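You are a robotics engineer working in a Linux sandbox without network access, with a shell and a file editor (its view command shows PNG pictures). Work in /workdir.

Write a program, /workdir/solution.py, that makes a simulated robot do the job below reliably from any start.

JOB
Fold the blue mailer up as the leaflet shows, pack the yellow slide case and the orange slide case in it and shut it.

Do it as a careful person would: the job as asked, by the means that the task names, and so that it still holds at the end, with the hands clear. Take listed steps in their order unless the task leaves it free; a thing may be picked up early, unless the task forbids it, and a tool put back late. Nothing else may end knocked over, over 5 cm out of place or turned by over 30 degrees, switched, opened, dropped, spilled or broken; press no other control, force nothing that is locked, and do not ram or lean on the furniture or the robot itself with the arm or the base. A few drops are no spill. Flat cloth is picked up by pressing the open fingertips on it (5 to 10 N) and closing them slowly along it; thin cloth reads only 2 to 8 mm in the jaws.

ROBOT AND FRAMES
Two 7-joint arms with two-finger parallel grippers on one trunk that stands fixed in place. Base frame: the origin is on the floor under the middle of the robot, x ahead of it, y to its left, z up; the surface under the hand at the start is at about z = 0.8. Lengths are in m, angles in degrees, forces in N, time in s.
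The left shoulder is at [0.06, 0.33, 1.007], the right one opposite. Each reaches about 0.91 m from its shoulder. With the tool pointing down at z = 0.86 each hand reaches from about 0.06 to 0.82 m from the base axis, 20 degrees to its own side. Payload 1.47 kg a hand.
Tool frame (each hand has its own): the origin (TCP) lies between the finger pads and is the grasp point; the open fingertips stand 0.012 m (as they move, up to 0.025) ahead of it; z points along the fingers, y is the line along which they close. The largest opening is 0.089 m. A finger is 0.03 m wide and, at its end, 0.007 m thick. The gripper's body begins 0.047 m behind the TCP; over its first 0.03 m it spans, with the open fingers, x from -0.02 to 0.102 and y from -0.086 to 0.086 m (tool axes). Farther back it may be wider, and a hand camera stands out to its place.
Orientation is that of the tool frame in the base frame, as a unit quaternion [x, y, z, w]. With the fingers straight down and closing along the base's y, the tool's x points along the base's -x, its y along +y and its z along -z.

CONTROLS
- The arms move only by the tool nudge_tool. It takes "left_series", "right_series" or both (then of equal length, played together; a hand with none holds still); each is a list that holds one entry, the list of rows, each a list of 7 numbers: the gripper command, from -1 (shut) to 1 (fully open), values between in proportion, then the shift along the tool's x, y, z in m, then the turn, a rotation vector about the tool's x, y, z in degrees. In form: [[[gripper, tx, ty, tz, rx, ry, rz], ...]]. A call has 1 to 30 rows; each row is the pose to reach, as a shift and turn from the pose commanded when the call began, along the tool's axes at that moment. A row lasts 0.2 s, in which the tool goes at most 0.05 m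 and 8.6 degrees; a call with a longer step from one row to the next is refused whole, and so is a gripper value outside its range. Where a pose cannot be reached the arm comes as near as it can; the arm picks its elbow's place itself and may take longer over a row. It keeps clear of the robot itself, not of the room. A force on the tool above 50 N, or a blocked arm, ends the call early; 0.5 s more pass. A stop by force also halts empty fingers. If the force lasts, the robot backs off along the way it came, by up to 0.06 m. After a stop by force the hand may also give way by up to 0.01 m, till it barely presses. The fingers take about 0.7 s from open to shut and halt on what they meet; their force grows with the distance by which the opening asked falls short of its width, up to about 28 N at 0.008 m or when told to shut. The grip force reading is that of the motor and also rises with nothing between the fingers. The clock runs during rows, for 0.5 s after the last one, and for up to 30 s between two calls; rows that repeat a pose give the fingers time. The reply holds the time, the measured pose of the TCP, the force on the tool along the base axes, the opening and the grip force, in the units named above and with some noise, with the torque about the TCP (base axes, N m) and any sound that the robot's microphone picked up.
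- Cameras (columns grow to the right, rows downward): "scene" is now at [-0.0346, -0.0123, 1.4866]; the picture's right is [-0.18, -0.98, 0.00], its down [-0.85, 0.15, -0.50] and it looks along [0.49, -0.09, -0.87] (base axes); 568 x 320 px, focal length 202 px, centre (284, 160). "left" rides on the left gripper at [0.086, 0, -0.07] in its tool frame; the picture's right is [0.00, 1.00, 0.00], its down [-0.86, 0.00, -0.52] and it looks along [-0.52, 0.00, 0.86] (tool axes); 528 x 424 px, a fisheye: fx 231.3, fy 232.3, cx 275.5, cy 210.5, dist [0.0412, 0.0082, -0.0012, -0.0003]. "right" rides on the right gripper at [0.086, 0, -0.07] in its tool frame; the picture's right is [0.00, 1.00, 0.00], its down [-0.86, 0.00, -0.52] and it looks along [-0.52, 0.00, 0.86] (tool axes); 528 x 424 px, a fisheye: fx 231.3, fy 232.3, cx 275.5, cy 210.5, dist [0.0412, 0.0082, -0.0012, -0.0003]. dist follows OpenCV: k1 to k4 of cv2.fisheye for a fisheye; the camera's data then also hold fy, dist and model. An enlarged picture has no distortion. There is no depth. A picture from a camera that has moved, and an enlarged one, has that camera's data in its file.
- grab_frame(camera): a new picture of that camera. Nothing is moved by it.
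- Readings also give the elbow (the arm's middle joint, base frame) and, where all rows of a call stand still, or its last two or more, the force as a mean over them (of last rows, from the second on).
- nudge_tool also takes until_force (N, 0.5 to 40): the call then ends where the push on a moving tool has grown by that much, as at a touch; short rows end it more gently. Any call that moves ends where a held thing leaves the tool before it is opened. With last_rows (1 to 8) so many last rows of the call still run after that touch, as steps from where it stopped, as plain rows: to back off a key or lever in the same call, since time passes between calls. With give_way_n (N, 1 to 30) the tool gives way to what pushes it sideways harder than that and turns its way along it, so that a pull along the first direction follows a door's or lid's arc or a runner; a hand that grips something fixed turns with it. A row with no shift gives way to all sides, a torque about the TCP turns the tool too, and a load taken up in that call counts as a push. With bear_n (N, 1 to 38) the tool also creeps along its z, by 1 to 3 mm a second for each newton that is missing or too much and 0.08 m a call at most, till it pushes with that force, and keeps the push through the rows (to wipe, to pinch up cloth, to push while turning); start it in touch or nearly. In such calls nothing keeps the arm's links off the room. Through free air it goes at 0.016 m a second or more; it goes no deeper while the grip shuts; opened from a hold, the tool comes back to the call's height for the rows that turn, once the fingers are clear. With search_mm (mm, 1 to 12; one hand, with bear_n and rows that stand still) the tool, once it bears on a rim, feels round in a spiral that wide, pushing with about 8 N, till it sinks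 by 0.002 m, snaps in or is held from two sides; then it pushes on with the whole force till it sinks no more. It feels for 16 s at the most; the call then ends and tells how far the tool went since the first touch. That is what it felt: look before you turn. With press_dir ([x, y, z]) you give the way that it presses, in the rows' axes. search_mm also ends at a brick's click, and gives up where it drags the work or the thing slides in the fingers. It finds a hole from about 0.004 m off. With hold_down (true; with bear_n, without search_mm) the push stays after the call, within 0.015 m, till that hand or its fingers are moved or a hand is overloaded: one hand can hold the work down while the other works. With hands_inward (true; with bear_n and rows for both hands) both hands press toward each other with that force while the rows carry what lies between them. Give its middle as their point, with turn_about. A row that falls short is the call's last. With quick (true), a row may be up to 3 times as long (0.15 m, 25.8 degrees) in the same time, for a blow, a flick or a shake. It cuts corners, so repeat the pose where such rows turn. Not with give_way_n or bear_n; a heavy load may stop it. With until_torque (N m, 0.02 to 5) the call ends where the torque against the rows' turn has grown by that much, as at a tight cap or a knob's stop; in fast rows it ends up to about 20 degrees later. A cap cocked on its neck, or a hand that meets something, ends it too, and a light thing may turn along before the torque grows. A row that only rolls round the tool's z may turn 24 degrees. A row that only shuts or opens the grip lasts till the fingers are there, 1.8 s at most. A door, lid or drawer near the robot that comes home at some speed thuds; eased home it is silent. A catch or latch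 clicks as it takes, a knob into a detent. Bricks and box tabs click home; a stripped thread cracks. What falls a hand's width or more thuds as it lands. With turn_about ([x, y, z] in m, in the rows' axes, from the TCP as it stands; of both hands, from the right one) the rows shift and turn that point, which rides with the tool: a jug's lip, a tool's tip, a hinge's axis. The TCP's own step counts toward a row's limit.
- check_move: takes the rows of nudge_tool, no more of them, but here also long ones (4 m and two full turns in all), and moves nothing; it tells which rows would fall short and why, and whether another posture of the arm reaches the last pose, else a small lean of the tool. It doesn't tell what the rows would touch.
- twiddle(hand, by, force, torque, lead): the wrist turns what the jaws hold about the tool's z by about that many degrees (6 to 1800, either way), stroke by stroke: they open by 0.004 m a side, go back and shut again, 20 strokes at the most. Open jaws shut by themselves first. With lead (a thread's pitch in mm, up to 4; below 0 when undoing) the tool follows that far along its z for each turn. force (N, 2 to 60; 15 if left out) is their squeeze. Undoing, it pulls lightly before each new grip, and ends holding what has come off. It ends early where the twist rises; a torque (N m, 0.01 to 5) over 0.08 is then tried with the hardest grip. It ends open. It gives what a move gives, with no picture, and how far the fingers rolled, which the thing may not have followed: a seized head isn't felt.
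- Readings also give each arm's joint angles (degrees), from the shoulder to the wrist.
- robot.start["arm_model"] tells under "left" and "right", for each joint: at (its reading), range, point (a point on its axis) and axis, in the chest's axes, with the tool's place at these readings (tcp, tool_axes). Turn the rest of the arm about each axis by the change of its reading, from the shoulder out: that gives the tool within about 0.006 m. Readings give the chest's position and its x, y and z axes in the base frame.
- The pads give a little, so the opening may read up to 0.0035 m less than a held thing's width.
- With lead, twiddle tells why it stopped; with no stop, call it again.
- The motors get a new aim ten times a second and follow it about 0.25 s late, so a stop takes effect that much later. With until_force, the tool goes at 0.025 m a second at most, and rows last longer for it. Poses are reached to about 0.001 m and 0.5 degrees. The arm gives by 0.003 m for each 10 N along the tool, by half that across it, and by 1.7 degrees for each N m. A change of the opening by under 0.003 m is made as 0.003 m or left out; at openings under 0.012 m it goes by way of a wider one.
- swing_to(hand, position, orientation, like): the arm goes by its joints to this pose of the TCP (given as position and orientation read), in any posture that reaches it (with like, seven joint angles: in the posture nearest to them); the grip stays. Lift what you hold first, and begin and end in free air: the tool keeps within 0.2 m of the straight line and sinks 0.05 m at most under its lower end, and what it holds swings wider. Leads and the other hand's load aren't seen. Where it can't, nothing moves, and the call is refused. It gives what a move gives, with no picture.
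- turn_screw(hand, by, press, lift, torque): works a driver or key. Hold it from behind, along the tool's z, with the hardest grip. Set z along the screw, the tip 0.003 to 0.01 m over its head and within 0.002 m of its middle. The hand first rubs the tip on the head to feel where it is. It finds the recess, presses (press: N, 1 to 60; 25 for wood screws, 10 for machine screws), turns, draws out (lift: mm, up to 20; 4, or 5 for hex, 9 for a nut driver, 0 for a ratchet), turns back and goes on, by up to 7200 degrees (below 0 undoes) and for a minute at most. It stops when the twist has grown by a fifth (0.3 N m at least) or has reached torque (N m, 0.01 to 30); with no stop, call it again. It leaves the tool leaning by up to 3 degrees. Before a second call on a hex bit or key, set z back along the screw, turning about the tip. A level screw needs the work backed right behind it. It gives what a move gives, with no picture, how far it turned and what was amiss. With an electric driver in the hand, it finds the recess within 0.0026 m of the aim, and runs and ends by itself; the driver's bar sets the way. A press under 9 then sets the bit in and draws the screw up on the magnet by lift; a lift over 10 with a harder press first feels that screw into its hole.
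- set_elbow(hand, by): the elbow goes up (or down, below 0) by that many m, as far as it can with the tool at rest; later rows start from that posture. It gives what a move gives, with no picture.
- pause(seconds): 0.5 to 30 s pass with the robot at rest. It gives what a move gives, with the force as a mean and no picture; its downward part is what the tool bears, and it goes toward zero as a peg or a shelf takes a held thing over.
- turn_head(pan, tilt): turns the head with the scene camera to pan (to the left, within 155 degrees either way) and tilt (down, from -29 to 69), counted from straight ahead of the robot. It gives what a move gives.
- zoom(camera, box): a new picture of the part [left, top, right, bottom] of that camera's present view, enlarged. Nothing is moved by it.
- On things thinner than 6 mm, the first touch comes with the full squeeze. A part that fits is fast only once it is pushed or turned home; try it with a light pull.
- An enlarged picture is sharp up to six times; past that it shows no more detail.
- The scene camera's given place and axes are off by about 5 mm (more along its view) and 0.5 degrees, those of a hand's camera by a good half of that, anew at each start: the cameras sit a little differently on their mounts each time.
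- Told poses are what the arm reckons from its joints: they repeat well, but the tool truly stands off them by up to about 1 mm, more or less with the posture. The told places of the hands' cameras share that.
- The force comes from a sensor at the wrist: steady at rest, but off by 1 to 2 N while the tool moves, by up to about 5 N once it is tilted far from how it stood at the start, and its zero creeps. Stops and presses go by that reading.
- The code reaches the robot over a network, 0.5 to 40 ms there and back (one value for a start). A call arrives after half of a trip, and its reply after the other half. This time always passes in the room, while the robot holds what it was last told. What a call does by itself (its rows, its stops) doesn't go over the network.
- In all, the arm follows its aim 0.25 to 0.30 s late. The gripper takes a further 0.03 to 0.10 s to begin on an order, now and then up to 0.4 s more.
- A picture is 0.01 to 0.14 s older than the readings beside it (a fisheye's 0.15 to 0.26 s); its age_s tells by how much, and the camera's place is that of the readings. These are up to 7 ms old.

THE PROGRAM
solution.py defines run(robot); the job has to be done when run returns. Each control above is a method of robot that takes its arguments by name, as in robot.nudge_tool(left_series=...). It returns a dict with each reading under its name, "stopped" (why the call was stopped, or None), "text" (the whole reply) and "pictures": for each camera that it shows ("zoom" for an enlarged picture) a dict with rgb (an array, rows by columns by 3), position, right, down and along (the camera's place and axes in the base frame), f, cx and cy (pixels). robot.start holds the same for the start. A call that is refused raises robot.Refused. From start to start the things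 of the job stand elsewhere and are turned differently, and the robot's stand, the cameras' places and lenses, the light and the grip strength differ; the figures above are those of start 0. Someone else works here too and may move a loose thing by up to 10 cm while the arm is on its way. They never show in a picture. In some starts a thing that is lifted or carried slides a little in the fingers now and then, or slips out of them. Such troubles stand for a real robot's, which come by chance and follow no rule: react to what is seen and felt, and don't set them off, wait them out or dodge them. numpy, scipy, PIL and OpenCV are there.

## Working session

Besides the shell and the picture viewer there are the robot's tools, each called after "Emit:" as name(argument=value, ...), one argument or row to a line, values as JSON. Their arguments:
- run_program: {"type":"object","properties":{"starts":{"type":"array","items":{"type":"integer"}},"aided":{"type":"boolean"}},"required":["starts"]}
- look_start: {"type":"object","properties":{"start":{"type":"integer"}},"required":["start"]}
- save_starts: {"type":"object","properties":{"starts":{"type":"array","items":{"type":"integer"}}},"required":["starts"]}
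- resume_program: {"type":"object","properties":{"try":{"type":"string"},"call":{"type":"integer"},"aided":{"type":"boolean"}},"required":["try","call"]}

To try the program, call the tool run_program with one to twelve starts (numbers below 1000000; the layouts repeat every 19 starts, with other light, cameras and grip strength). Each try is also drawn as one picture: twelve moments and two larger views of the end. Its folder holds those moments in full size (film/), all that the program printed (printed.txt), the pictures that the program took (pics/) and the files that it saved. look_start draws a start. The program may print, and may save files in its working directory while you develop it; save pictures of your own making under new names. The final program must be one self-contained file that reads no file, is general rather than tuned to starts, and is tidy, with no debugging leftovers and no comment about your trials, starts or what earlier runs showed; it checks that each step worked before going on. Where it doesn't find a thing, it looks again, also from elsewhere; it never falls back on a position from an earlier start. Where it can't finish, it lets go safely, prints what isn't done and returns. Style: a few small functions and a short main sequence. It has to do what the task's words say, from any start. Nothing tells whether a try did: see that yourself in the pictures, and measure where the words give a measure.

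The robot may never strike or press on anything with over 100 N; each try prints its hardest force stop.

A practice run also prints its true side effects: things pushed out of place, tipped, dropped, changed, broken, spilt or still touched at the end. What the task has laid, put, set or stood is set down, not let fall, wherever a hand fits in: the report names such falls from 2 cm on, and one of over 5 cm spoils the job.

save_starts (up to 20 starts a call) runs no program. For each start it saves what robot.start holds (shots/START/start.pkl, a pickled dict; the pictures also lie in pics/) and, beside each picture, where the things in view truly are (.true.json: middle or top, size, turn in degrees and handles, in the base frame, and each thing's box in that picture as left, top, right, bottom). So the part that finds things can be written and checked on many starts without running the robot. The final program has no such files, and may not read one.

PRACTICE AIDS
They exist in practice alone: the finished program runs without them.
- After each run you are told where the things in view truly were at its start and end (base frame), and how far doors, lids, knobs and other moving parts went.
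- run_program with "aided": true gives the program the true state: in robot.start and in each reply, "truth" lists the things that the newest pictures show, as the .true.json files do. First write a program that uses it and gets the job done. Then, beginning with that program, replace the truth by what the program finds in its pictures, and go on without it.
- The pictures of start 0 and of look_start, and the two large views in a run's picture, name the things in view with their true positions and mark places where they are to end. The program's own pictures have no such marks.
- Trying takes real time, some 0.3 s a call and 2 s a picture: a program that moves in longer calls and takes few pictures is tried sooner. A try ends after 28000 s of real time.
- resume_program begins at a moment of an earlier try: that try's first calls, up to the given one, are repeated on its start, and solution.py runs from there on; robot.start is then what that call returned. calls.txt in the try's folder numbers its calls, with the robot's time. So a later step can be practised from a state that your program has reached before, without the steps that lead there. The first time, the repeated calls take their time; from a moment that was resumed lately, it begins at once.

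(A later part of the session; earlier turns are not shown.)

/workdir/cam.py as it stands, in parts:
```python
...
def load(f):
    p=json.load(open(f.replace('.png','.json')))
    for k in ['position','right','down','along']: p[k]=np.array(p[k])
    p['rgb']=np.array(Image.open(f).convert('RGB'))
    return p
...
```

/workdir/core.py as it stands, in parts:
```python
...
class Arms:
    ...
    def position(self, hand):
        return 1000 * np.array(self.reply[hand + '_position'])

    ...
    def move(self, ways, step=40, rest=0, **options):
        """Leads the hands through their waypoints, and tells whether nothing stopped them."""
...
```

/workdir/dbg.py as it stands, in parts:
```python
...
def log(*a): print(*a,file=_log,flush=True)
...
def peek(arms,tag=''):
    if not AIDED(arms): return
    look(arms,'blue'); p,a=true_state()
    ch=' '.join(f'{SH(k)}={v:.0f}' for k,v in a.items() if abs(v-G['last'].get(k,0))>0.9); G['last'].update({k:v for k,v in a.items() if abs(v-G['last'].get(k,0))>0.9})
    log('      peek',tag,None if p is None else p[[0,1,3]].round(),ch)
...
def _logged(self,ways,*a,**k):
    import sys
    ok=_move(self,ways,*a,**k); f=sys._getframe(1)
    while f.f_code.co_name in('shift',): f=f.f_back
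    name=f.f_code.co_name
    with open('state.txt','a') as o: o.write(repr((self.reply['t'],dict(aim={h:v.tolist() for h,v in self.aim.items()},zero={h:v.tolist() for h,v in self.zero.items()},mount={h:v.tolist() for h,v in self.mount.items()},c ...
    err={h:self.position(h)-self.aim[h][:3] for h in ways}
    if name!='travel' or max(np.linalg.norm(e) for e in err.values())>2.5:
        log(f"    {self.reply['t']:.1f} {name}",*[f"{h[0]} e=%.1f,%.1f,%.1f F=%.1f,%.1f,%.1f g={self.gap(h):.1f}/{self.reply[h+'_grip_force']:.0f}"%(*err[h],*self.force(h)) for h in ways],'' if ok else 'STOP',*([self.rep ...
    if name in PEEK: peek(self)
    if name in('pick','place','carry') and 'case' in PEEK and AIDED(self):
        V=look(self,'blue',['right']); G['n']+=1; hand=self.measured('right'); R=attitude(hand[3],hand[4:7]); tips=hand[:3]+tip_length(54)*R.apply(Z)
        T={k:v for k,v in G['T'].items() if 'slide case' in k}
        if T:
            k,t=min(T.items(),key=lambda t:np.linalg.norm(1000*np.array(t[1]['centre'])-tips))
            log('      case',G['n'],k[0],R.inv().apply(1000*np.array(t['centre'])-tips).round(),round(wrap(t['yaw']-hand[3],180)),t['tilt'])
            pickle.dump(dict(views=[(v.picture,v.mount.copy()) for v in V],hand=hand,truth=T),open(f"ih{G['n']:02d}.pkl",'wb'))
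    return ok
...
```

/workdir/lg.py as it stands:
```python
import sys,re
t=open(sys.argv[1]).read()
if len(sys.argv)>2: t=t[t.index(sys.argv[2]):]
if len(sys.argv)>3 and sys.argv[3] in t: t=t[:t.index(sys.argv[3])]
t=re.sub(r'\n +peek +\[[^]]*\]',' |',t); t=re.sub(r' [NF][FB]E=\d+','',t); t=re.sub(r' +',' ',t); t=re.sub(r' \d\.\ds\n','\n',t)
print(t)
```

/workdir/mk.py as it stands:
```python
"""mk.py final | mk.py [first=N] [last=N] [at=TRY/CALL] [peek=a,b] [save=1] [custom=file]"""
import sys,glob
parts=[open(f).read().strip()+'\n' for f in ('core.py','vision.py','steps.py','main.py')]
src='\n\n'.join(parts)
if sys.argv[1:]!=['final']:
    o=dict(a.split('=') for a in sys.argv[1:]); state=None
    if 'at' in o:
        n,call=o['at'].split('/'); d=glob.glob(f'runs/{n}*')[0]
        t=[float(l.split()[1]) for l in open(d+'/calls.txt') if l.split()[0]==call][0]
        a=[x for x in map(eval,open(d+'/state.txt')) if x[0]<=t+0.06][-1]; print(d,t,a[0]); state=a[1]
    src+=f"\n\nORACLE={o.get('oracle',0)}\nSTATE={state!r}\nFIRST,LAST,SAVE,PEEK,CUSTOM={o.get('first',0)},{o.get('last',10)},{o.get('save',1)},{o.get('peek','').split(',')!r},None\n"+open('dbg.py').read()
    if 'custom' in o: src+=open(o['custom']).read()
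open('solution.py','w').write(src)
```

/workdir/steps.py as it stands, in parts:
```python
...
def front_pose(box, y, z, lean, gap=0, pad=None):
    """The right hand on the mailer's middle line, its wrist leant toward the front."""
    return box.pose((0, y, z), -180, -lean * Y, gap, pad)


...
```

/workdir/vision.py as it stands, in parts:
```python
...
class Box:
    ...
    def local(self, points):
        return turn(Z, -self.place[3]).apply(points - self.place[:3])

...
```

Emit:
run_program(
  starts=[115,119],
  aided=true,
)

```text
start 115: the program ran to its end; ended at 536 s after 368 calls; force stops 1, the hardest at 50 N; side effects: slide mailer lid is still touched; picture: runs/048_start115/film.png
truly, at the start (base frame, m): blue mailer middle [0.317, 0.115, 0.816], turned 0.0 degrees; yellow slide case middle [0.235, -0.147, 0.824], turned -84.0 degrees; blue mailer inside top [0.317, 0.117, 0.818], turned 0.0 degrees; orange slide case middle [0.385, -0.133, 0.824], turned -15.0 degrees; mailer leaflet middle [0.58, 0.145, 0.933], turned -90.0 degrees; blue mailer right back ear middle [0.415, 0.214, 0.816], turned to 0.0 degrees (shut 90.0, open 0.0); blue mailer right side middle [0.416, 0.116, 0.816], turned to 0.0 degrees (shut 90.0, open 0.0); blue mailer back wall middle [0.316, 0.215, 0.816], turned to -0.0 degrees (shut 90.0, open 0.0); blue mailer right lid wing middle [0.405, 0.312, 0.816], turned to 0.0 degrees (shut 90.0, open 0.0); packing board middle [0.317, 0.142, 0.807], turned -90.0 degrees; blue mailer lid middle [0.316, 0.309, 0.816], turned to 0.0 degrees (shut 90.0, open 0.0); blue mailer right front ear middle [0.416, 0.014, 0.816], turned to -0.0 degrees (shut 90.0, open 0.0); blue mailer left back ear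 middle [0.217, 0.214, 0.816], turned to 0.0 degrees (shut 90.0, open 0.0); blue mailer front wall middle [0.317, 0.016, 0.816], turned to -0.0 degrees (shut 90.0, open 0.0); blue mailer left side middle [0.217, 0.115, 0.816], turned to 0.0 degrees (shut 90.0, open 0.0); blue mailer left lid wing middle [0.227, 0.311, 0.816], turned to 0.0 degrees (shut 90.0, open 0.0)
truly, at the end (base frame, m): blue mailer middle [0.317, 0.126, 0.816], turned -1.0 degrees; yellow slide case middle [0.235, -0.147, 0.824], turned -84.0 degrees; blue mailer inside top [0.317, 0.127, 0.818], turned -1.0 degrees; orange slide case middle [0.385, -0.132, 0.824], turned -15.0 degrees; blue mailer lid middle [0.32, 0.319, 0.816], turned to 0.0 degrees (shut 90.0, open 0.0); blue mailer back wall middle [0.318, 0.225, 0.816], turned to -0.0 degrees (shut 90.0, open 0.0); blue mailer right lid wing middle [0.389, 0.321, 0.833], turned to 100.2 degrees (shut 90.0, open 0.0); blue mailer left lid wing middle [0.248, 0.323, 0.834], turned to 91.2 degrees (shut 90.0, open 0.0); blue mailer right back ear middle [0.37, 0.2, 0.839], turned to 85.1 degrees (shut 90.0, open 0.0); blue mailer left back ear middle [0.266, 0.201, 0.839], turned to 85.8 degrees (shut 90.0, open 0.0); blue mailer lid flap middle [0.321, 0.402, 0.83], turned to 48.0 degrees (shut 90.0, open 0.0); packing board middle [0.317, 0.143, 0.807], turned -90.0 degrees; blue mailer right side middle [0.394, 0.125, 0.839], turned to 88.7 degrees (shut 90.0, open 0.0); blue mailer left side middle [0.24, 0.127, 0.839], turned to 88.7 degrees (shut 90.0, open 0.0); blue mailer inner wall middle [0.316, 0.056, 0.84], turned to 98.2 degrees (shut 90.0, open 0.0); blue mailer wall top middle [0.316, 0.052, 0.862], turned to 80.7 degrees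 (shut 90.0, open 0.0)
truly, parts that move: blue mailer right back ear turns from 90 (shut) to 0 (open) degrees: 0 at the start, -27.9 to 149.4 on the way, 85.1 at the end; blue mailer right side turns from 90 (shut) to 0 (open) degrees: 0 at the start, 0 to 146.4 on the way, 88.7 at the end; blue mailer back wall turns from 90 (shut) to 0 (open) degrees: -0 at the start, -0 to 0.9 on the way, -0 at the end; blue mailer right lid wing turns from 90 (shut) to 0 (open) degrees: 0 at the start, 0 to 170 on the way, 100.2 at the end; blue mailer lid turns from 90 (shut) to 0 (open) degrees: 0 at the start, -0.2 to 0.1 on the way, 0 at the end; blue mailer right front ear turns from 90 (shut) to 0 (open) degrees: -0 at the start, -27.9 to 148.2 on the way, 90.9 at the end; blue mailer left back ear turns from 90 (shut) to 0 (open) degrees: 0 at the start, -28.2 to 149.8 on the way, 85.8 at the end; blue mailer front wall turns from 90 (shut) to 0 (open) degrees: -0 at the start, -0 to 97.7 on the way, 90.6 at the end
all done 535.6

start 119: the program ran to its end; ended at 440 s after 256 calls; force stops 0; side effects: slide mailer lid is still touched; picture: runs/048_start119/film.png
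truly, at the start (base frame, m): blue mailer middle [0.32, 0.051, 0.816], turned 0.0 degrees; yellow slide case middle [0.25, -0.207, 0.824], turned 0.0 degrees; blue mailer inside top [0.32, 0.053, 0.818], turned 0.0 degrees; orange slide case middle [0.377, -0.211, 0.824], turned -22.0 degrees; blue mailer inner wall middle [0.319, -0.1, 0.816], turned to 0.0 degrees (shut 90.0, open 0.0); blue mailer right front ear middle [0.418, -0.051, 0.816], turned to -0.0 degrees (shut 90.0, open 0.0); blue mailer wall top middle [0.319, -0.074, 0.816], turned to 0.0 degrees (shut 90.0, open 0.0); blue mailer front wall middle [0.319, -0.048, 0.816], turned to -0.0 degrees (shut 90.0, open 0.0); mailer leaflet middle [0.58, 0.095, 0.933], turned -90.0 degrees; booklet middle [0.55, -0.36, 0.803], turned -97.0 degrees; booklet middle [0.55, -0.36, 0.801], turned -86.0 degrees; blue mailer right back ear middle [0.419, 0.149, 0.816], turned to 0.0 degrees (shut 90.0, open 0.0); blue mailer back wall middle [0.32, 0.15, 0.816], turned to -0.0 degrees (shut 90.0, open 0.0); blue mailer right side middle [0.419, 0.051, 0.816], turned to 0.0 degrees (shut 90.0, open 0.0); packing board middle [0.32, 0.078, 0.807], turned -90.0 degrees; blue mailer left front ear middle [0.22, -0.05, 0.816], turned to -0.0 degrees (shut 90.0, open 0.0)
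truly, at the end (base frame, m): blue mailer middle [0.319, 0.052, 0.816], turned -1.0 degrees; yellow slide case middle [0.251, -0.207, 0.824], turned 0.0 degrees; orange slide case middle [0.378, -0.211, 0.824], turned -22.0 degrees; blue mailer lid middle [0.321, 0.245, 0.816], turned to 0.1 degrees (shut 90.0, open 0.0); blue mailer back wall middle [0.32, 0.151, 0.816], turned to -0.0 degrees (shut 90.0, open 0.0); blue mailer right lid wing middle [0.39, 0.247, 0.833], turned to 100.0 degrees (shut 90.0, open 0.0); blue mailer left lid wing middle [0.25, 0.248, 0.834], turned to 92.5 degrees (shut 90.0, open 0.0); blue mailer right back ear middle [0.371, 0.127, 0.839], turned to 84.4 degrees (shut 90.0, open 0.0); blue mailer left back ear middle [0.269, 0.128, 0.839], turned to 84.1 degrees (shut 90.0, open 0.0); blue mailer lid flap middle [0.322, 0.329, 0.829], turned to 44.8 degrees (shut 90.0, open 0.0); packing board middle [0.32, 0.078, 0.807], turned -90.0 degrees; blue mailer right side middle [0.396, 0.051, 0.839], turned to 90.4 degrees (shut 90.0, open 0.0); blue mailer left side middle [0.243, 0.052, 0.839], turned to 90.5 degrees (shut 90.0, open 0.0); blue mailer inner wall middle [0.319, -0.018, 0.84], turned to 97.0 degrees (shut 90.0, open 0.0); blue mailer wall top middle [0.319, -0.022, 0.862], turned to 82.0 degrees (shut 90.0, open 0.0); mailer leaflet middle [0.58, 0.095, 0.933], turned -90.0 degrees
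truly, parts that move: blue mailer inner wall turns from 90 (shut) to 0 (open) degrees: 0 at the start, 0 to 109.1 on the way, 97 at the end; blue mailer right front ear turns from 90 (shut) to 0 (open) degrees: -0 at the start, -19.7 to 147.3 on the way, 90 at the end; blue mailer wall top turns from 90 (shut) to 0 (open) degrees: 0 at the start, 0 to 98.1 on the way, 82 at the end; blue mailer front wall turns from 90 (shut) to 0 (open) degrees: -0 at the start, -0 to 90.7 on the way, 90.6 at the end; blue mailer right back ear turns from 90 (shut) to 0 (open) degrees: 0 at the start, -19.7 to 147.5 on the way, 84.4 at the end; blue mailer back wall turns from 90 (shut) to 0 (open) degrees: -0 at the start, -0.1 to 1.3 on the way, -0 at the end; blue mailer right side turns from 90 (shut) to 0 (open) degrees: 0 at the start, 0 to 143 on the way, 90.4 at the end; blue mailer left front ear turns from 90 (shut) to 0 (open) degrees: -0 at the start, -30.5 to 149.4 on the way, 90.1 at the end
all done 439.9
```

```bash
cd /workdir && python lg.py runs/048_start115/log.txt "== roll" | cut -c1-170
```

```text
== roll and lock the front wall 231.6 [ 49 -31 -40 170 33 29 -17] [ 34 10 18 109 -3 62 143]
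 242.4 pry r e=-0.5,-0.1,3.2 F=-2.1,-1.0,6.7 g=45.6/1 
 244.0 pry r e=0.1,-3.0,1.0 F=-0.1,-8.5,5.1 g=46.8/4 
 245.0 pry r e=0.0,-6.0,0.6 F=-1.0,-13.4,7.3 g=47.5/8 
 246.9 pry r e=-0.2,-5.6,0.7 F=-1.0,-12.1,7.1 g=47.5/7 
 249.1 pry r e=-0.3,-0.4,0.8 F=0.2,0.2,0.3 g=44.9/0 
 254.3 raise_front r e=0.1,-0.3,0.6 F=0.3,-1.6,0.9 g=45.1/1 
 256.3 raise_front r e=0.1,-0.1,0.6 F=0.4,0.3,-0.2 g=44.9/0 
 sv10 t=264 [106, 99] [ 1. 1.4 -0.5] FRW=27/29 IW=16/11
 278.4 crease_top r e=0.0,0.0,0.0 F=0.5,-1.1,-1.0 g=0.0/23 STOP | FRW=73
 284.4 crease_top r e=1.7,2.7,8.7 F=-1.9,-2.7,15.2 g=0.0/23 | FRW=92 WT=23 IW=24
 286.3 crease_top r e=2.7,1.7,9.3 F=-0.9,-3.6,16.3 g=0.0/22 | FS=82 NS=81 FRW=94 WT=32 IW=18
 288.1 crease_top r e=2.9,3.1,12.0 F=-1.7,-3.9,20.1 g=0.0/23 | FS=81 NS=78 FRW=95 WT=35 IW=17
 297.1 straddle_front r e=-0.2,-0.1,0.3 F=-0.8,-1.6,1.7 g=64.8/0 | FS=76 NS=73 FRW=94 WT=23 IW=13
 300.9 roll_front r e=1.1,3.2,6.6 F=-0.7,1.2,9.7 g=29.3/3 | NS=75 FRW=91 WT=36 IW=22
 302.6 roll_front r e=1.7,1.8,6.7 F=-1.1,-3.2,12.8 g=36.0/0 | FS=80 NS=80 FRW=92 WT=34 IW=56
 303.8 roll_front r e=1.6,4.2,6.1 F=0.5,2.6,9.6 g=34.3/8 | FS=81 NS=81 FRW=89 WT=41 IW=54
 305.1 roll_front r e=1.3,2.3,2.9 F=1.0,2.3,4.2 g=35.5/15 | FRW=83 IW=62
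 306.1 roll_front r e=0.8,2.1,1.3 F=0.8,2.9,2.7 g=35.5/15 | FRW=80 IW=63
 307.1 roll_front r e=0.5,1.1,1.0 F=0.4,2.0,2.2 g=35.5/15 | 
 308.8 roll_front r e=0.7,0.6,2.8 F=0.6,-1.2,6.0 g=37.2/0 | FRW=91 IW=56
 310.1 roll_front r e=0.6,1.6,2.6 F=0.7,1.4,4.6 g=33.6/5 | FRW=86 IW=60
 311.3 roll_front r e=0.0,1.4,0.0 F=0.4,3.3,1.1 g=33.6/15 | FRW=83 IW=66
 312.4 roll_front r e=-0.3,1.1,0.3 F=0.3,3.5,0.8 g=33.6/14 | FRW=81 WT=40 IW=67
 313.4 roll_front r e=-0.3,0.6,-0.3 F=-0.8,2.8,0.6 g=33.6/14 | FS=82 NS=82
 315.1 roll_front r e=0.2,0.3,1.9 F=-1.3,-0.5,5.7 g=36.7/0 | FRW=91 WT=37 IW=60
 316.3 roll_front r e=0.2,1.4,1.9 F=-0.1,1.3,4.8 g=33.6/6 | FRW=86 WT=40 IW=62
 317.6 roll_front r e=0.3,0.2,-0.2 F=0.9,2.5,-0.4 g=33.6/15 | FRW=82 IW=68
 318.6 roll_front r e=0.0,0.5,0.2 F=0.8,2.4,0.5 g=33.6/15 | FRW=79 WT=38 IW=69
 319.7 roll_front r e=0.0,0.4,-0.8 F=0.3,0.9,0.3 g=33.6/14 | 
 321.3 roll_front r e=0.4,1.3,2.3 F=-0.1,0.8,5.3 g=36.7/0 | FRW=91 WT=35 IW=60
 322.6 roll_front r e=0.3,1.4,2.3 F=-1.1,1.0,5.5 g=33.6/6 | FRW=86 WT=38 IW=63
 323.8 roll_front r e=0.2,0.5,0.0 F=1.0,0.6,1.8 g=33.6/15 | FRW=81 IW=68
 324.9 roll_front r e=-0.1,0.2,-0.3 F=1.3,1.5,0.3 g=33.6/15 | FRW=78 IW=70
 325.9 roll_front r e=-0.3,0.0,-0.4 F=0.7,0.2,-0.3 g=33.6/15 | WT=36
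 327.2 roll_front r e=-0.3,0.9,3.6 F=-0.9,-0.8,6.7 g=33.6/15 | WT=35
 328.4 roll_front r e=0.1,1.7,4.1 F=-1.1,-0.1,8.1 g=33.6/15 | FRW=80 IW=73
 329.5 roll_front r e=0.0,1.3,4.4 F=-1.7,-1.4,9.1 g=33.6/15 | FRW=82 WT=34
 331.3 roll_front r e=0.4,-0.0,0.2 F=-0.1,-0.8,1.0 g=40.8/0 | FRW=84 WT=24 IW=45
 sv11 t=337 [128, 128] [ 0.8 -0.2 -0. ] FRW=54/56 WT=83/20 IW=98/41
 348.1 crease_top r e=-0.1,0.0,-1.1 F=0.2,-0.8,-0.3 g=0.0/22 | FRW=86
 352.1 crease_top r e=1.9,-0.1,6.5 F=-2.1,-3.9,10.7 g=0.0/22 | FRW=93 WT=42 IW=49
 354.2 crease_top r e=1.9,0.4,12.1 F=-3.1,-7.6,20.4 g=0.0/22 | WT=45 IW=45
 356.0 crease_top r e=1.9,1.1,15.6 F=-5.4,-11.0,27.4 g=0.0/22 | WT=50 IW=38
 357.9 crease_top r e=2.0,1.4,19.1 F=-6.3,-12.4,34.2 g=0.0/22 | FS=83 NS=83 WT=56 IW=32
 359.7 crease_top r e=1.9,1.6,22.0 F=-8.0,-14.9,39.3 g=0.0/22 | FS=84 NS=84 WT=64 IW=25
 388.2 roll_front r e=0.5,0.9,1.2 F=0.8,1.4,1.8 g=25.2/1 | FS=89 NS=89 FRW=87 WT=87 IW=56
 389.9 roll_front r e=0.5,0.2,0.9 F=0.2,0.9,1.4 g=31.9/0 | FRW=88 WT=94 IW=59
 391.1 roll_front r e=0.0,0.9,0.6 F=0.7,3.1,1.1 g=28.3/3 | WT=96 IW=63
 392.9 roll_front r e=-0.1,1.0,-0.4 F=0.3,3.2,0.0 g=25.2/10 | FRW=90 WT=83 IW=80
 394.0 roll_front r e=0.0,0.4,0.2 F=0.0,2.5,-0.9 g=18.5/10 | WT=70 IW=102
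 395.8 roll_front r e=0.4,-1.0,0.4 F=0.3,-2.2,1.0 g=13.9/15 | IW=110
 397.0 roll_front r e=0.6,-0.9,1.8 F=0.6,-3.6,4.7 g=14.4/6 | WT=74 IW=106
 398.8 roll_front r e=0.4,-0.8,-0.6 F=0.6,-0.9,-1.1 g=16.8/1 | WT=76 IW=102
 399.9 roll_front r e=-0.1,-0.8,-0.4 F=1.6,-2.0,-1.2 g=19.9/1 | 
 401.7 roll_front r e=0.3,-0.1,-0.4 F=0.4,0.3,-1.4 g=39.6/0 | WT=78 IW=101
 sv12 t=407 [124, 89] [-1. 0.4 -0.4] FRW=89/90
 412.4 fold_front r e=0.3,0.6,-0.2 F=0.1,-0.2,0.2 g=0.0/20 
 TEXT nudge_tool heard: click, click
 414.8 fold_front r e=0.4,1.0,6.4 F=-3.2,-3.7,12.2 g=0.0/20 
== fold the wings and the tuck 414.8 [ 48 -31 -40 170 33 30 -17] [ 62 4 -6 126 0 50 58]
 415.8 ease_off l e=-0.2,-0.3,-1.3 F=0.0,-0.2,-0.7 g=0.0/0 
 sv13 t=421 [64] [ 1.6 -1.2 -0.1]
 429.2 press r e=0.4,-0.1,2.5 F=-0.9,-2.0,4.7 g=0.0/21 
 430.4 press r e=0.9,0.9,10.1 F=-2.8,-6.5,15.0 g=0.0/20 
 431.6 press r e=2.0,2.8,17.0 F=-2.5,-5.1,20.6 g=0.0/20 
 432.6 press r e=3.0,4.1,21.6 F=-2.4,-6.9,26.6 g=0.0/20 
 433.6 press r e=3.8,6.1,23.9 F=-1.9,-3.9,27.7 g=0.0/20 [61.7, 31.6, 5.7, 106.8, 35.5, 14.5, 34.5]
 sv14 t=434 [64] [ 1. -1.6 -0. ]
 442.2 pry l e=-0.1,-0.6,2.9 F=-2.4,0.2,9.8 g=45.1/2 
 444.4 pry l e=-5.0,-0.7,1.0 F=-14.7,2.4,9.4 g=48.0/8 
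 446.4 pry l e=-4.2,-0.4,-0.8 F=-13.6,3.0,3.4 g=47.5/7 
 448.1 pry l e=0.0,-1.3,-0.4 F=0.5,0.1,-0.2 g=44.9/0 
 451.7 fold l e=-8.5,0.1,16.8 F=-4.3,2.3,0.2 g=46.1/2 
 453.4 settle l e=-8.1,-0.2,16.4 F=-3.5,1.1,0.9 g=45.6/2 
 454.3 settle l e=-7.8,0.0,17.9 F=-3.2,-0.1,2.6 g=45.6/1 
 455.3 settle l e=-7.3,-0.4,18.8 F=-1.7,-0.9,4.0 g=45.1/1 
 456.3 settle l e=-7.5,-0.4,20.1 F=-1.8,-1.3,3.8 g=45.1/0 
 457.3 settle l e=-7.0,-0.5,20.9 F=-1.4,-1.6,3.9 g=45.1/1 
 465.6 fold l e=-4.0,-0.2,23.3 F=0.1,0.2,-0.8 g=44.9/0 
 467.3 travel l e=6.0,-0.8,15.2 F=0.7,0.2,-0.6 g=0.0/23 
 sv15 t=471 [71, 79] [-1.2 -2. 0.1] NW=93/91
 479.6 pry l e=0.3,0.0,2.3 F=-0.1,0.4,3.5 g=45.6/1 
 481.1 pry l e=3.8,0.7,1.6 F=10.0,-0.2,-0.2 g=47.3/5 
 481.9 pry l e=4.2,1.5,1.5 F=11.1,-0.6,0.4 g=47.3/6 
 482.7 pry l e=5.5,1.8,1.7 F=12.7,0.0,-0.2 g=47.5/7 
 483.5 pry l e=5.4,2.3,1.7 F=13.4,1.0,0.4 g=47.5/7 
 485.5 pry l e=5.2,2.1,3.0 F=12.3,1.9,2.3 g=47.5/7 
 487.2 pry l e=-0.3,0.0,-0.2 F=0.2,-0.9,-0.5 g=45.1/0 
 491.6 fold l e=1.2,0.3,2.4 F=2.4,-1.6,4.3 g=46.1/1 
 492.4 settle l e=0.8,0.6,2.7 F=2.2,-0.8,4.6 g=45.6/0 
 500.7 fold l e=-0.8,0.2,0.0 F=0.1,-0.5,-0.5 g=45.1/0 
 sv16 t=506 [73, 75] [-3. -2.5 -0.3] FW=102/100
 515.9 pry l e=-0.3,0.6,2.4 F=1.4,0.5,5.2 g=45.1/0 
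 517.5 pry l e=-0.1,5.0,1.1 F=1.1,10.4,1.2 g=47.3/6 
 518.3 pry l e=0.2,7.0,0.9 F=-0.9,14.6,0.6 g=47.5/7 
 520.3 pry l e=0.2,5.6,3.5 F=-1.3,13.4,6.4 g=47.5/7 
 522.0 pry l e=-0.8,0.3,0.6 F=0.5,0.2,0.5 g=44.9/0 
 524.4 fold l e=-0.3,1.2,0.2 F=0.6,3.3,-0.5 g=45.6/1 
 525.2 settle l e=-0.5,0.6,0.5 F=-1.2,3.4,-0.4 g=45.6/1 
 528.0 fold l e=-0.6,-0.4,0.3 F=0.2,0.5,0.3 g=44.9/0 
 sv17 t=536 [64, 65] [-1.4 -2.2 -0.1] TUC=50/48
all done 535.6
```

```bash
cd /workdir && python lg.py runs/048_start119/log.txt "== turn the ears" "== fold the wings" | cut -c1-170; awk '$2>190 && $2<375 {printf "%s:%s%s ", $1,$2,substr($4,1,1)}' runs/047_start119/calls.txt
```

```text
== turn the ears in 130.1 [ 32 -11 2 132 1 59 122] [ 80 -5 -32 152 79 20 -25]
 141.3 fold_ear l e=-0.2,-0.2,0.0 F=0.4,0.4,0.4 g=0.0/22 
 147.4 fold_ear l e=-0.1,0.2,0.1 F=0.4,0.3,0.0 g=0.0/22 
 155.3 fold_ear l e=-0.5,0.1,0.2 F=-0.6,0.9,-0.7 g=0.0/22 
 161.4 fold_ear l e=-0.3,0.2,0.2 F=-0.2,0.2,-0.4 g=0.0/22 
 sv6 t=167 [129, 112] [ 0.6 -1.5 -0.4]/84/84
 173.4 ease_off r e=-0.4,-0.7,-0.2 F=0.1,0.0,0.1 g=0.0/21 
 sv7 t=179 [107] [ 0.7 1.6 -0.3]
 186.2 press l e=0.5,0.1,2.1 F=-2.7,1.1,6.6 g=0.0/23 
 187.3 press l e=1.7,-0.1,9.5 F=-8.8,5.3,29.0 g=0.0/23 
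 188.3 press l e=5.2,-1.7,10.7 F=-3.6,2.6,29.4 g=0.0/23 
 189.1 press l e=6.6,-2.4,11.8 F=-2.8,-0.4,30.0 g=0.0/23 
 189.8 press l e=7.7,-2.3,12.7 F=-2.2,2.0,32.7 g=0.0/22 
 sv8 t=190 [105] [ 1.1 2.3 -0.4]
 200.1 fold_ear r e=0.1,0.4,0.3 F=0.6,-0.3,0.2 g=0.0/21 
 206.2 fold_ear r e=-0.6,0.3,-0.2 F=0.1,0.0,-0.2 g=0.0/21 
 214.1 fold_ear r e=-0.8,-0.7,0.5 F=-0.3,-0.8,0.2 g=0.0/21 
 220.2 fold_ear r e=-0.8,-1.1,0.8 F=-0.1,-0.3,-0.2 g=0.0/21 
 sv9 t=226 [147, 116] [ 0.4 2.1 -0.5]/86/84
== roll and lock the front wall 226.1 [ 75 -28 -50 168 38 18 -10] [ 31 0 14 120 0 60 136]
 236.9 pry r e=-1.3,-0.2,3.5 F=-2.0,-1.1,6.7 g=45.1/1 
 238.5 pry r e=-0.2,-4.3,0.9 F=0.2,-11.5,6.1 g=47.2/6 
 239.2 pry r e=-0.6,-5.7,0.7 F=2.2,-15.0,6.9 g=47.7/8 
 241.2 pry r e=-1.2,-4.7,1.1 F=-0.8,-11.8,6.9 g=47.2/7 
 243.3 pry r e=-0.6,-0.4,0.4 F=0.2,-0.3,-0.2 g=44.8/0 
 248.5 raise_front r e=-0.9,-0.5,0.6 F=0.6,-1.8,1.2 g=45.1/1 
 250.5 raise_front r e=-1.7,-0.6,-0.0 F=0.0,0.1,0.1 g=44.8/0 
 sv10 t=258 [108, 96] [0.4 2.8 0.3] FRW=28/28 IW=17/12
 271.8 crease_top r e=-1.0,-0.6,-1.2 F=0.3,-2.3,-3.5 g=0.0/23 | FRW=89 BW=1
 277.6 crease_top r e=0.1,3.8,7.2 F=-1.1,0.9,9.3 g=0.0/22 | FS=84 NS=84 FRW=88 WT=62 IW=26
 279.5 crease_top r e=0.2,3.2,7.8 F=-1.2,0.4,11.0 g=0.0/23 | FS=88 NS=88 FRW=86 WT=82 IW=22
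 288.2 straddle_front r e=-0.5,-1.0,0.5 F=1.1,-0.6,0.8 g=64.3/0 | FS=86 FRW=81 WT=71 IW=16
 291.5 roll_front r e=0.1,-0.9,6.4 F=-1.7,-8.5,12.2 g=26.9/5 | FS=90 NS=90 FRW=91 WT=96 IW=31
 293.1 roll_front r e=0.6,0.1,4.3 F=1.6,-3.2,7.3 g=34.4/3 | WT=98 IW=46
 294.9 roll_front r e=0.2,0.0,3.6 F=1.1,-3.6,6.9 g=28.5/4 | IW=56
 296.1 roll_front r e=0.3,1.6,2.2 F=1.1,-0.8,2.6 g=26.4/15 | WT=95 IW=61
 297.2 roll_front r e=0.2,1.4,1.4 F=2.6,1.9,0.4 g=20.8/16 | WT=75 IW=91
 298.7 roll_front r e=0.2,-2.1,1.0 F=1.6,-5.3,4.1 g=14.1/17 | WT=71 IW=109
 TEXT nudge_tool heard: click, click
 300.0 roll_front r e=0.1,-1.5,3.4 F=0.7,-4.7,8.6 g=14.1/5 | WT=80 IW=101
 301.8 roll_front r e=-0.5,-1.3,0.4 F=-1.1,-3.5,1.6 g=16.3/2 | IW=99
 302.8 roll_front r e=-0.3,-1.3,0.2 F=0.7,-2.5,0.2 g=20.8/1 | 
 304.6 roll_front r e=-0.4,-0.7,0.2 F=0.6,-0.7,-0.8 g=39.7/0 | FRW=90
 sv11 t=310 [111, 101] [0.3 2. 0.2] FRW=88/90
 315.5 fold_front r e=-1.2,0.1,-0.3 F=-0.1,0.3,-0.1 g=0.0/20 
 317.9 fold_front r e=-0.9,0.9,5.9 F=-4.3,-1.5,11.0 g=0.0/21 

105:190.1n 106:190.9n 107:190.9g 108:195.5n 109:197.2n 110:201.0n 111:205.5p 112:207.1n 113:209.5n 114:211.2n 115:215.0n 116:219.5p 117:221.1n 118:223.1n 119:224.2n 120:224.3g 121:225.7n 122:226.8n 123:226.8g 124:234.8n 125:236.6n 126:237.8n 127:239.3n 128:240.1n 129:242.1n 130:244.1n 131:249.2n 132:251.2n 133:255.0n 134:256.1n 135:256.2g 136:257.5n 137:258.7n 138:258.7g 139:267.2n 140:269.0n 141:272.2n 142:273.1n 143:276.6n 144:281.1p 145:285.3n 146:288.5n 147:290.1n 148:291.2n 149:292.4n 150:293.4n 151:294.3n 152:296.5n 153:297.6n 154:298.8n 155:299.8n 156:300.7n 157:302.3n 158:304.0n 159:305.2n 160:306.2n 161:307.1n 162:308.7n 163:310.4n 164:311.6n 165:312.6n 166:313.5n 167:314.7n 168:315.9n 169:316.8n 170:318.6n 171:320.1n 172:321.3n 173:321.3g 174:322.7n 175:323.9n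 176:323.9g 177:328.9n 178:331.3n 179:332.1n 180:334.6n 181:335.6n 182:338.6n 183:339.5n 184:343.9n 185:345.1n 186:345.1g 187:349.4n 188:351.1n 189:352.3n 190:353.7n 191:354.8n 192:355.8n 193:356.6n 194:356.6g 195:361.3n 196:363.6n 197:364.8n 198:366.4n 199:367.7n 200:369.7n 201:371.4n 
```

```bash
cd /workdir && cat kin.py; python lg.py runs/048_start115/log.txt "== fold the sides" "== roll" | cut -c1-150; awk '$2>255 && $2<300 {printf "%s:%s%s ", $1,$2,substr($4,1,1)}' runs/048_start115/calls.txt; echo;  awk '$2>425 && $2<455 {printf "%s:%s%s ", $1,$2,substr($4,1,1)}' runs/048_start115/calls.txt; echo; awk '$2>255 && $2<300 {printf "%s:%s%s ", $1,$2,substr($4,1,1)}' runs/048_start119/calls.txt; python - <<'E'
import pickle
for s in range(19):
    import json,glob
    t=json.load(open(glob.glob(f'/workdir/shots/{s}/pics/*scene*.true.json')[0]))
    t=t['things'] if isinstance(t,dict) else t
    m=[a for a in t if a['name']=='blue mailer']
    print(s,m[0]['centre'] if m else None,end='; ')
E
```

```text
import numpy as np,pickle
from scipy.spatial.transform import Rotation as Rot
from scipy.optimize import least_squares
S=pickle.load(open('shots/0/start.pkl','rb')); AM=S['arm_model']; CH=np.array([0,0,1.007])
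def fk(h,q):
    m=AM[h]; R=np.eye(3); t=np.zeros(3); pts=[]
    for i in range(7):
        p=np.array(m['point'][i]); a=np.array(m['axis'][i]); a=a/np.linalg.norm(a)
        pts.append(R@p+t+CH)
        Q=Rot.from_rotvec(a*np.radians(q[i]-m['at'][i])).as_matrix()
        t=R@(p-Q@p)+t; R=R@Q
    return R@np.array(m['tcp'])+t+CH, R@np.array(m['tool_axes']).T, np.array(pts)
def ik(h,p,R,q0):
    rg=np.array(AM[h]['range']); q0=np.clip(q0,rg[:,0]+1,rg[:,1]-1)
    def f(q):
        a,b,_=fk(h,q); return np.r_[(a-p)*1000,np.degrees(Rot.from_matrix(b@R.as_matrix().T).as_rotvec())*3,(q-q0)*0.003]
    s=least_squares(f,q0,bounds=(rg[:,0],rg[:,1])); return s.x,np.linalg.norm(s.fun[:6])
if __name__=='__main__':
    from lib import *
    np.set_printoptions(precision=0,suppress=True,linewidth=200)
    for h,cases in (('right',[('down',DOWN,-139),('yaw90',down(90),131),('yaw-90',down(-90),-49),('yaw180',down(180),41),('y90 t25',rot(X,25)*down(90),131),('y-90 t35',rot(X,35)*down(-90),-49),('y0 t35',rot(X,35)*DOWN,-139),('y180 t35',rot(X,35)*down(180),41)]),):
        for n,R,j in cases:
            for P in ((0.2,0.0,0.84),(0.32,-0.15,0.84),(0.26,0.32,0.84),(0.6,0.17,0.84),(0.48,0.4,0.84)):
                q0=np.array(AM[h]['at']); q0[6]=j
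                q,e=ik(h,np.array(P),R,q0); print(h,n,P,q,round(e,1))
== fold the sides up 29.8 [ -5 -44 1 156 1 68 85] [ 37 1 8 119 0 60 136]
 sv2 t=39 [130] [ 0.8 -3.1 -0. ]
 46.3 press r e=0.1,0.1,2.2 F=-1.8,-2.0,5.6 g=0.0/22 
 47.5 press r e=0.8,0.5,9.8 F=-3.8,-5.7,19.6 g=0.0/22 
 48.4 press r e=2.3,2.1,15.0 F=-4.1,-5.6,27.9 g=0.0/23 
 49.2 press r e=3.8,3.7,16.7 F=-2.3,-3.2,29.8 g=0.0/23 
 50.0 press r e=4.7,4.5,17.7 F=-0.2,-1.7,30.2 g=0.0/22 
 sv3 t=50 [130] [ 0.9 -2.9 0. ]
 58.7 pry l e=-0.2,-0.1,3.8 F=-3.2,5.7,12.2 g=46.1/3 
 60.3 pry l e=-4.2,-0.6,1.1 F=-12.7,1.7,8.2 g=47.5/7 
 61.2 pry l e=-4.6,-0.4,1.2 F=-14.9,0.1,7.0 g=48.0/8 
 63.2 pry l e=-4.5,1.1,-1.0 F=-13.6,2.1,4.5 g=47.5/8 
 65.0 pry l e=0.3,0.2,0.2 F=-0.2,-0.3,0.1 g=45.1/0 
 69.2 fold l e=-1.5,-1.5,4.1 F=-7.1,2.0,8.8 g=46.1/4 
 70.1 settle l e=-1.7,-2.8,5.3 F=-8.3,0.5,9.7 g=46.3/4 
 70.9 settle l e=-1.0,-4.3,6.5 F=-9.3,-3.1,11.7 g=46.3/4 
 71.7 settle l e=-1.0,-5.5,6.2 F=-8.9,-5.5,10.2 g=46.3/3 
 72.5 settle l e=-0.6,-6.3,6.3 F=-7.9,-7.4,9.5 g=46.3/3 
 86.8 fold l e=-0.2,0.1,-0.3 F=0.1,0.2,0.0 g=45.1/0 
 sv4 t=92 [101, 101] [ 0.9 -2.8 -0.7] NS=88/87
 100.3 pry l e=2.0,-0.4,3.9 F=0.8,1.0,5.4 g=45.1/1 
 101.9 pry l e=4.1,-0.4,1.6 F=8.3,-1.2,-0.6 g=46.1/4 
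 102.8 pry l e=6.4,0.1,2.0 F=10.6,0.2,-0.3 g=46.3/6 
 103.6 pry l e=7.5,0.5,3.4 F=12.8,1.2,0.2 g=46.8/6 
 104.4 pry l e=7.9,0.9,3.7 F=12.9,1.8,0.1 g=46.8/6 
 105.2 pry l e=8.8,0.8,3.5 F=14.1,3.1,0.7 g=47.3/8 
 107.2 pry l e=8.0,0.8,4.5 F=12.9,2.9,3.6 g=47.3/7 
 109.2 pry l e=-0.3,-0.6,-0.0 F=0.4,-0.2,0.1 g=44.9/0 
 113.0 fold l e=3.5,-0.8,4.5 F=4.0,0.1,6.2 g=45.1/2 
 113.9 settle l e=4.5,-1.3,5.3 F=5.9,0.1,7.0 g=45.6/2 
 114.9 settle l e=5.6,-2.3,6.4 F=6.8,-2.3,8.3 g=46.1/3 
 115.7 settle l e=6.2,-3.4,6.8 F=7.5,-3.9,8.9 g=46.1/3 
 116.5 settle l e=6.2,-3.8,7.2 F=7.2,-6.3,9.3 g=46.1/3 
 130.8 fold l e=-0.0,-0.7,-0.3 F=-0.3,-0.1,-0.3 g=44.9/0 
 sv5 t=136 [80, 87] [ 0.8 -1.9 -0.3] FS=88/87
== turn the ears in 136.5 [ 15 -18 11 138 4 60 112] [ 54 3 1 143 84 19 -23]
 147.8 fold_ear l e=-0.4,-0.2,0.2 F=0.4,0.3,0.0 g=0.0/23 
 153.9 fold_ear l e=0.2,0.1,-0.3 F=-0.2,0.1,-0.5 g=0.0/23 
 161.9 fold_ear l e=0.4,-0.0,0.1 F=-0.1,0.2,-0.1 g=0.0/23 
 168.0 fold_ear l e=0.3,-0.2,0.2 F=0.1,-0.2,0.3 g=0.0/22 
 sv6 t=174 [143, 121] [ 1.3 -5.3 -0.2]/86/85
 BAD PLACE
 179.7 ease_off r e=0.5,-0.8,-0.4 F=-0.3,-0.1,-0.4 g=0.0/23 
 sv7 t=185 [105] [ 0.2 -0.3 -0.3]
 192.2 press l e=0.5,-0.3,2.7 F=-4.4,0.8,9.2 g=0.0/22 
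 193.4 press l e=2.3,-0.1,9.3 F=-8.5,-0.2,26.7 g=0.0/23 
 194.4 press l e=5.7,0.1,11.5 F=-4.8,-0.1,29.5 g=0.0/22 
 195.2 press l e=7.5,0.1,12.5 F=-1.3,-1.6,29.9 g=0.0/22 
 sv8 t=195 [109] [ 0.5 -0.3 -0.3]
 205.5 fold_ear r e=-0.3,0.2,-0.0 F=0.2,-0.8,0.2 g=0.0/22 
 211.6 fold_ear r e=0.1,-0.5,-0.0 F=-0.2,0.2,0.1 g=0.0/23 
 219.6 fold_ear r e=-0.0,-0.0,-0.0 F=-0.4,-0.6,0.4 g=0.0/23 
 225.7 fold_ear r e=0.5,-0.2,0.8 F=0.0,-0.1,-0.2 g=0.0/23 
 sv9 t=232 [148, 117] [ 0.4 -0. -0.4]/85/85

134:256.3n 135:260.1n 136:261.2n 137:261.3g 138:262.7n 139:263.8n 140:263.9g 141:273.2n 142:275.0n 143:278.4n 144:278.4g 145:278.4g 146:284.4n 147:284.5g 148:284.5g 149:286.3n 150:286.3g 151:286.3g 152:288.1n 153:288.1g 154:288.2g 155:292.7p 156:297.1n 157:297.1g 158:297.2g 
305:426.3n 306:428.1n 307:429.2n 308:430.4n 309:431.6n 310:432.6n 311:433.6n 312:433.6g 313:438.8n 314:441.1n 315:442.2n 316:444.4n 317:446.4n 318:448.1n 319:451.7n 320:453.4n 321:454.3n 
131:255.4n 132:255.4g 133:256.8n 134:258.0n 135:258.0g 136:266.9n 137:268.6n 138:271.8n 139:271.8g 140:271.9g 141:277.6n 142:277.6g 143:277.7g 144:279.5n 145:279.5g 146:279.5g 147:284.1p 148:288.2n 149:288.3g 150:288.3g 151:291.5n 152:291.5g 153:291.5g 154:293.1n 155:293.1g 156:293.2g 157:294.9n 158:294.9g 159:294.9g 160:296.1n 161:296.1g 162:296.2g 163:297.2n 164:297.2g 165:297.2g 166:298.7n 167:298.8g 168:298.8g 0 [0.33, 0.018, 0.816]; 1 [0.317, 0.115, 0.816]; 2 [0.473, 0.166, 0.816]; 3 [0.369, 0.098, 0.816]; 4 [0.38, 0.168, 0.816]; 5 [0.32, 0.051, 0.816]; 6 [0.38, 0.218, 0.816]; 7 [0.33, 0.068, 0.816]; 8 [0.38, 0.118, 0.816]; 9 [0.38, 0.168, 0.816]; 10 [0.372, 0.156, 0.816]; 11 [0.326, 0.126, 0.816]; 12 [0.38, 0.168, 0.816]; 13 [0.43, 0.068, 0.816]; 14 [0.32, 0.041, 0.816]; 15 [0.33, 0.118, 0.816]; 16 [0.372, 0.158, 0.816]; 17 [0.319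, 0.107, 0.816]; 18 [0.48, 0.168, 0.816]; 
```

```bash
cd /workdir && python -c "
from kin import *
print(AM['left']['range'],AM['right']['range'])
"
cat > exp.py <<'E'
def probe(arms, box):
    log('start', arms.reply['right_joint angles'], arms.reply['left_joint angles'], box.local(arms.position('right')).round(1))
    ok=arms.move({'right': [front_pose(box, y, z, 35) for y, z in ((-125, 14), (-105, 28), (-85, 38))]}, 8)
    log(ok, arms.reply['stopped'], arms.reply['text'][:1500])
    peek(arms)
CUSTOM=[('probe',probe)]
E
python mk.py at=048_start115/142 custom=exp.py
```

```text
[[-175.0, 175.0], [-116.0, 118.0], [-175.0, 175.0], [-3.0, 181.0], [-175.0, 175.0], [-95.0, 178.0], [-175.0, 175.0]] [[-175.0, 175.0], [-116.0, 118.0], [-175.0, 175.0], [-3.0, 181.0], [-175.0, 175.0], [-95.0, 178.0], [-175.0, 175.0]]
runs/048_start115 275.0 275.0
```

Emit:
resume_program(
  try="048_start115",
  call=142,
  aided=true,
)

```text
start 115: the program ran to its end; ended at 278 s after 3 calls; force stops 0; side effects: slide mailer is still touched; slide mailer roll is still touched; picture: runs/049_start115/film.png
truly, at the start (base frame, m): blue mailer middle [0.317, 0.115, 0.816], turned 0.0 degrees; yellow slide case middle [0.235, -0.147, 0.824], turned -84.0 degrees; blue mailer inside top [0.317, 0.117, 0.818], turned 0.0 degrees; orange slide case middle [0.385, -0.133, 0.824], turned -15.0 degrees; mailer leaflet middle [0.58, 0.145, 0.933], turned -90.0 degrees; blue mailer right back ear middle [0.415, 0.214, 0.816], turned to 0.0 degrees (shut 90.0, open 0.0); blue mailer right side middle [0.416, 0.116, 0.816], turned to 0.0 degrees (shut 90.0, open 0.0); blue mailer back wall middle [0.316, 0.215, 0.816], turned to -0.0 degrees (shut 90.0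, open 0.0); blue mailer right lid wing middle [0.405, 0.312, 0.816], turned to 0.0 degrees (shut 90.0, open 0.0); packing board middle [0.317, 0.142, 0.807], turned -90.0 degrees; blue mailer lid middle [0.316, 0.309, 0.816], turned to 0.0 degrees (shut 90.0, open 0.0); blue mailer right front ear middle [0.416, 0.014, 0.816], turned to -0.0 degrees (shut 90.0, open 0.0); blue mailer left back ear middle [0.217, 0.214, 0.816], turned to 0.0 degrees (shut 90.0, open 0.0); blue mailer front wall middle [0.317, 0.016, 0.816], turned to -0.0 degrees (shut 90.0, open 0.0); blue mailer left side middle [0.217, 0.115, 0.816], turned to 0.0 degrees (shut 90.0, open 0.0); blue mailer left lid wing middle [0.227, 0.311, 0.816], turned to 0.0 degrees (shut 90.0, open 0.0)
truly, at the end (base frame, m): blue mailer middle [0.316, 0.116, 0.816], turned 0.0 degrees; yellow slide case middle [0.235, -0.147, 0.824], turned -84.0 degrees; blue mailer inside top [0.316, 0.118, 0.818], turned 0.0 degrees; orange slide case middle [0.385, -0.132, 0.824], turned -15.0 degrees; blue mailer wall top middle [0.316, 0.039, 0.865], turned to 3.1 degrees (shut 90.0, open 0.0); blue mailer inner wall middle [0.316, 0.044, 0.89], turned to 10.7 degrees (shut 90.0, open 0.0); blue mailer front wall middle [0.316, 0.039, 0.839], turned to 88.4 degrees (shut 90.0, open 0.0); blue mailer back wall middle [0.317, 0.216, 0.816], turned to 0.2 degrees (shut 90.0, open 0.0); packing board middle [0.317, 0.142, 0.807], turned -90.0 degrees; blue mailer left back ear middle [0.263, 0.192, 0.842], turned to 86.0 degrees (shut 90.0, open 0.0); blue mailer right back ear middle [0.371, 0.191, 0.842], turned to 85.4 degrees (shut 90.0, open 0.0); blue mailer right front ear middle [0.367, 0.043, 0.842], turned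 to 89.3 degrees (shut 90.0, open 0.0); blue mailer left front ear middle [0.265, 0.043, 0.843], turned to 89.3 degrees (shut 90.0, open 0.0); blue mailer left side middle [0.237, 0.117, 0.839], turned to 82.5 degrees (shut 90.0, open 0.0); blue mailer right side middle [0.396, 0.116, 0.839], turned to 82.8 degrees (shut 90.0, open 0.0); blue mailer lid middle [0.317, 0.31, 0.817], turned to -0.2 degrees (shut 90.0, open 0.0)
truly, parts that move: blue mailer right back ear turns from 90 (shut) to 0 (open) degrees: 0 at the start, -27.9 to 149.4 on the way, 85.4 at the end; blue mailer right side turns from 90 (shut) to 0 (open) degrees: 0 at the start, 0 to 146.4 on the way, 82.8 at the end; blue mailer back wall turns from 90 (shut) to 0 (open) degrees: -0 at the start, -0 to 0.2 on the way, 0.2 at the end; blue mailer right lid wing turns from 90 (shut) to 0 (open) degrees: 0 at the start, 0 to 0 on the way, 0 at the end; blue mailer lid turns from 90 (shut) to 0 (open) degrees: 0 at the start, -0.2 to 0 on the way, -0.2 at the end; blue mailer right front ear turns from 90 (shut) to 0 (open) degrees: -0 at the start, -27.9 to 148.2 on the way, 89.3 at the end; blue mailer left back ear turns from 90 (shut) to 0 (open) degrees: 0 at the start, -28.2 to 149.8 on the way, 86 at the end; blue mailer front wall turns from 90 (shut) to 0 (open) degrees: -0 at the start, -0 to 88.5 on the way, 88.4 at the end
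all done 278.2
```

```bash
cd /workdir && cat runs/049_start115/log.txt | cut -c1-900
```

```text
== probe 275.0 [ 48 -31 -40 170  33  30 -17] [ 42 -15  -4 161  68  28 -21]
start [42.2, -15.3, -4.3, 160.6, 67.6, 27.8, -21.1] [48.5, -30.6, -39.7, 170.4, 32.9, 29.5, -16.9] [  -0.6 -187.2   32.9]
    278.2 probe r e=-0.0,-0.2,0.0 F=0.3,-1.9,-1.2 g=0.0/22 
True None t: 278.2
left_position: [0.3174, 0.1791, 0.8396]
left_orientation: [0.952, -0.002, 0.009, 0.305]
left_force: [-1.4, 0.2, 31.9]
left_ft_torque: [-0.09, -0.04, 0.06]
left_finger_gap: 0.0
left_grip_force: 22.5
left_joint angles: [48.5, -30.6, -39.8, 170.4, 32.9, 29.5, -17.0]
left_elbow: [0.0091, 0.4382, 1.2801]
right_position: [0.3161, 0.0179, 0.8731]
right_orientation: [0.954, -0.004, 0.001, -0.299]
right_force: [0.1, -2.4, -1.3]
right_ft_torque: [0.09, -0.03, -0.02]
right_finger_gap: 0.0
right_grip_force: 22.5
right_joint angles: [47.1, -8.2, 3.2, 150.2, 67.0, 23.5, -8.8]
right_elbow: [0.065, -0.3209, 1.3039]
right joints allow a turn about the tool's z of: [180.0, -170.0]
chest position: [-0.0004, -0.0, 1.0068]
chest axes: [[1.0, 0.0, 0.0003], [0.0, 1.0, 0.0002], [-0.0003, -0.0002, 1.0]]
head pan, tilt: [-11.3, 62.6]
      peek  [316. 116.   0.] FS=83 NS=82 FBE=85 NBE=86 FFE=89 NFE=89 FRW=88 WT=3 IW=11
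all done 278.2
```

```bash
cd /workdir && sed -i "s/'' if ok else 'STOP'/'' if ok else 'STOP '+self.reply['stopped']+str([self.reply[h+'_force'] for h in OTHER])/" dbg.py && cat > exp.py <<'E'
def probe(arms, box):
    for off in (0, 1.5, 3, 4.5, 0, 3):
        ok=arms.move({'right': [front_pose(box, y+off, z, 35) for y, z in ((-125, 14), (-105, 28), (-85, 38))]}, 8)
        log(off, ok, arms.reply['left_force']); peek(arms)
        if ok:
            for z in (41,44,50,60):
                ok=arms.move({'right': [front_pose(box, -85+off+(z-38)/11, z, 35)]}, 3)
                log(z, ok, arms.reply['left_force']); peek(arms)
        arms.move({'right': [front_pose(box, y, z, 35) for y, z in ((-105, 28), (-125, 14))]}, 8)
CUSTOM=[('probe',probe)]
E
python mk.py at=048_start115/142 custom=exp.py
```

```text
runs/048_start115 275.0 275.0
```

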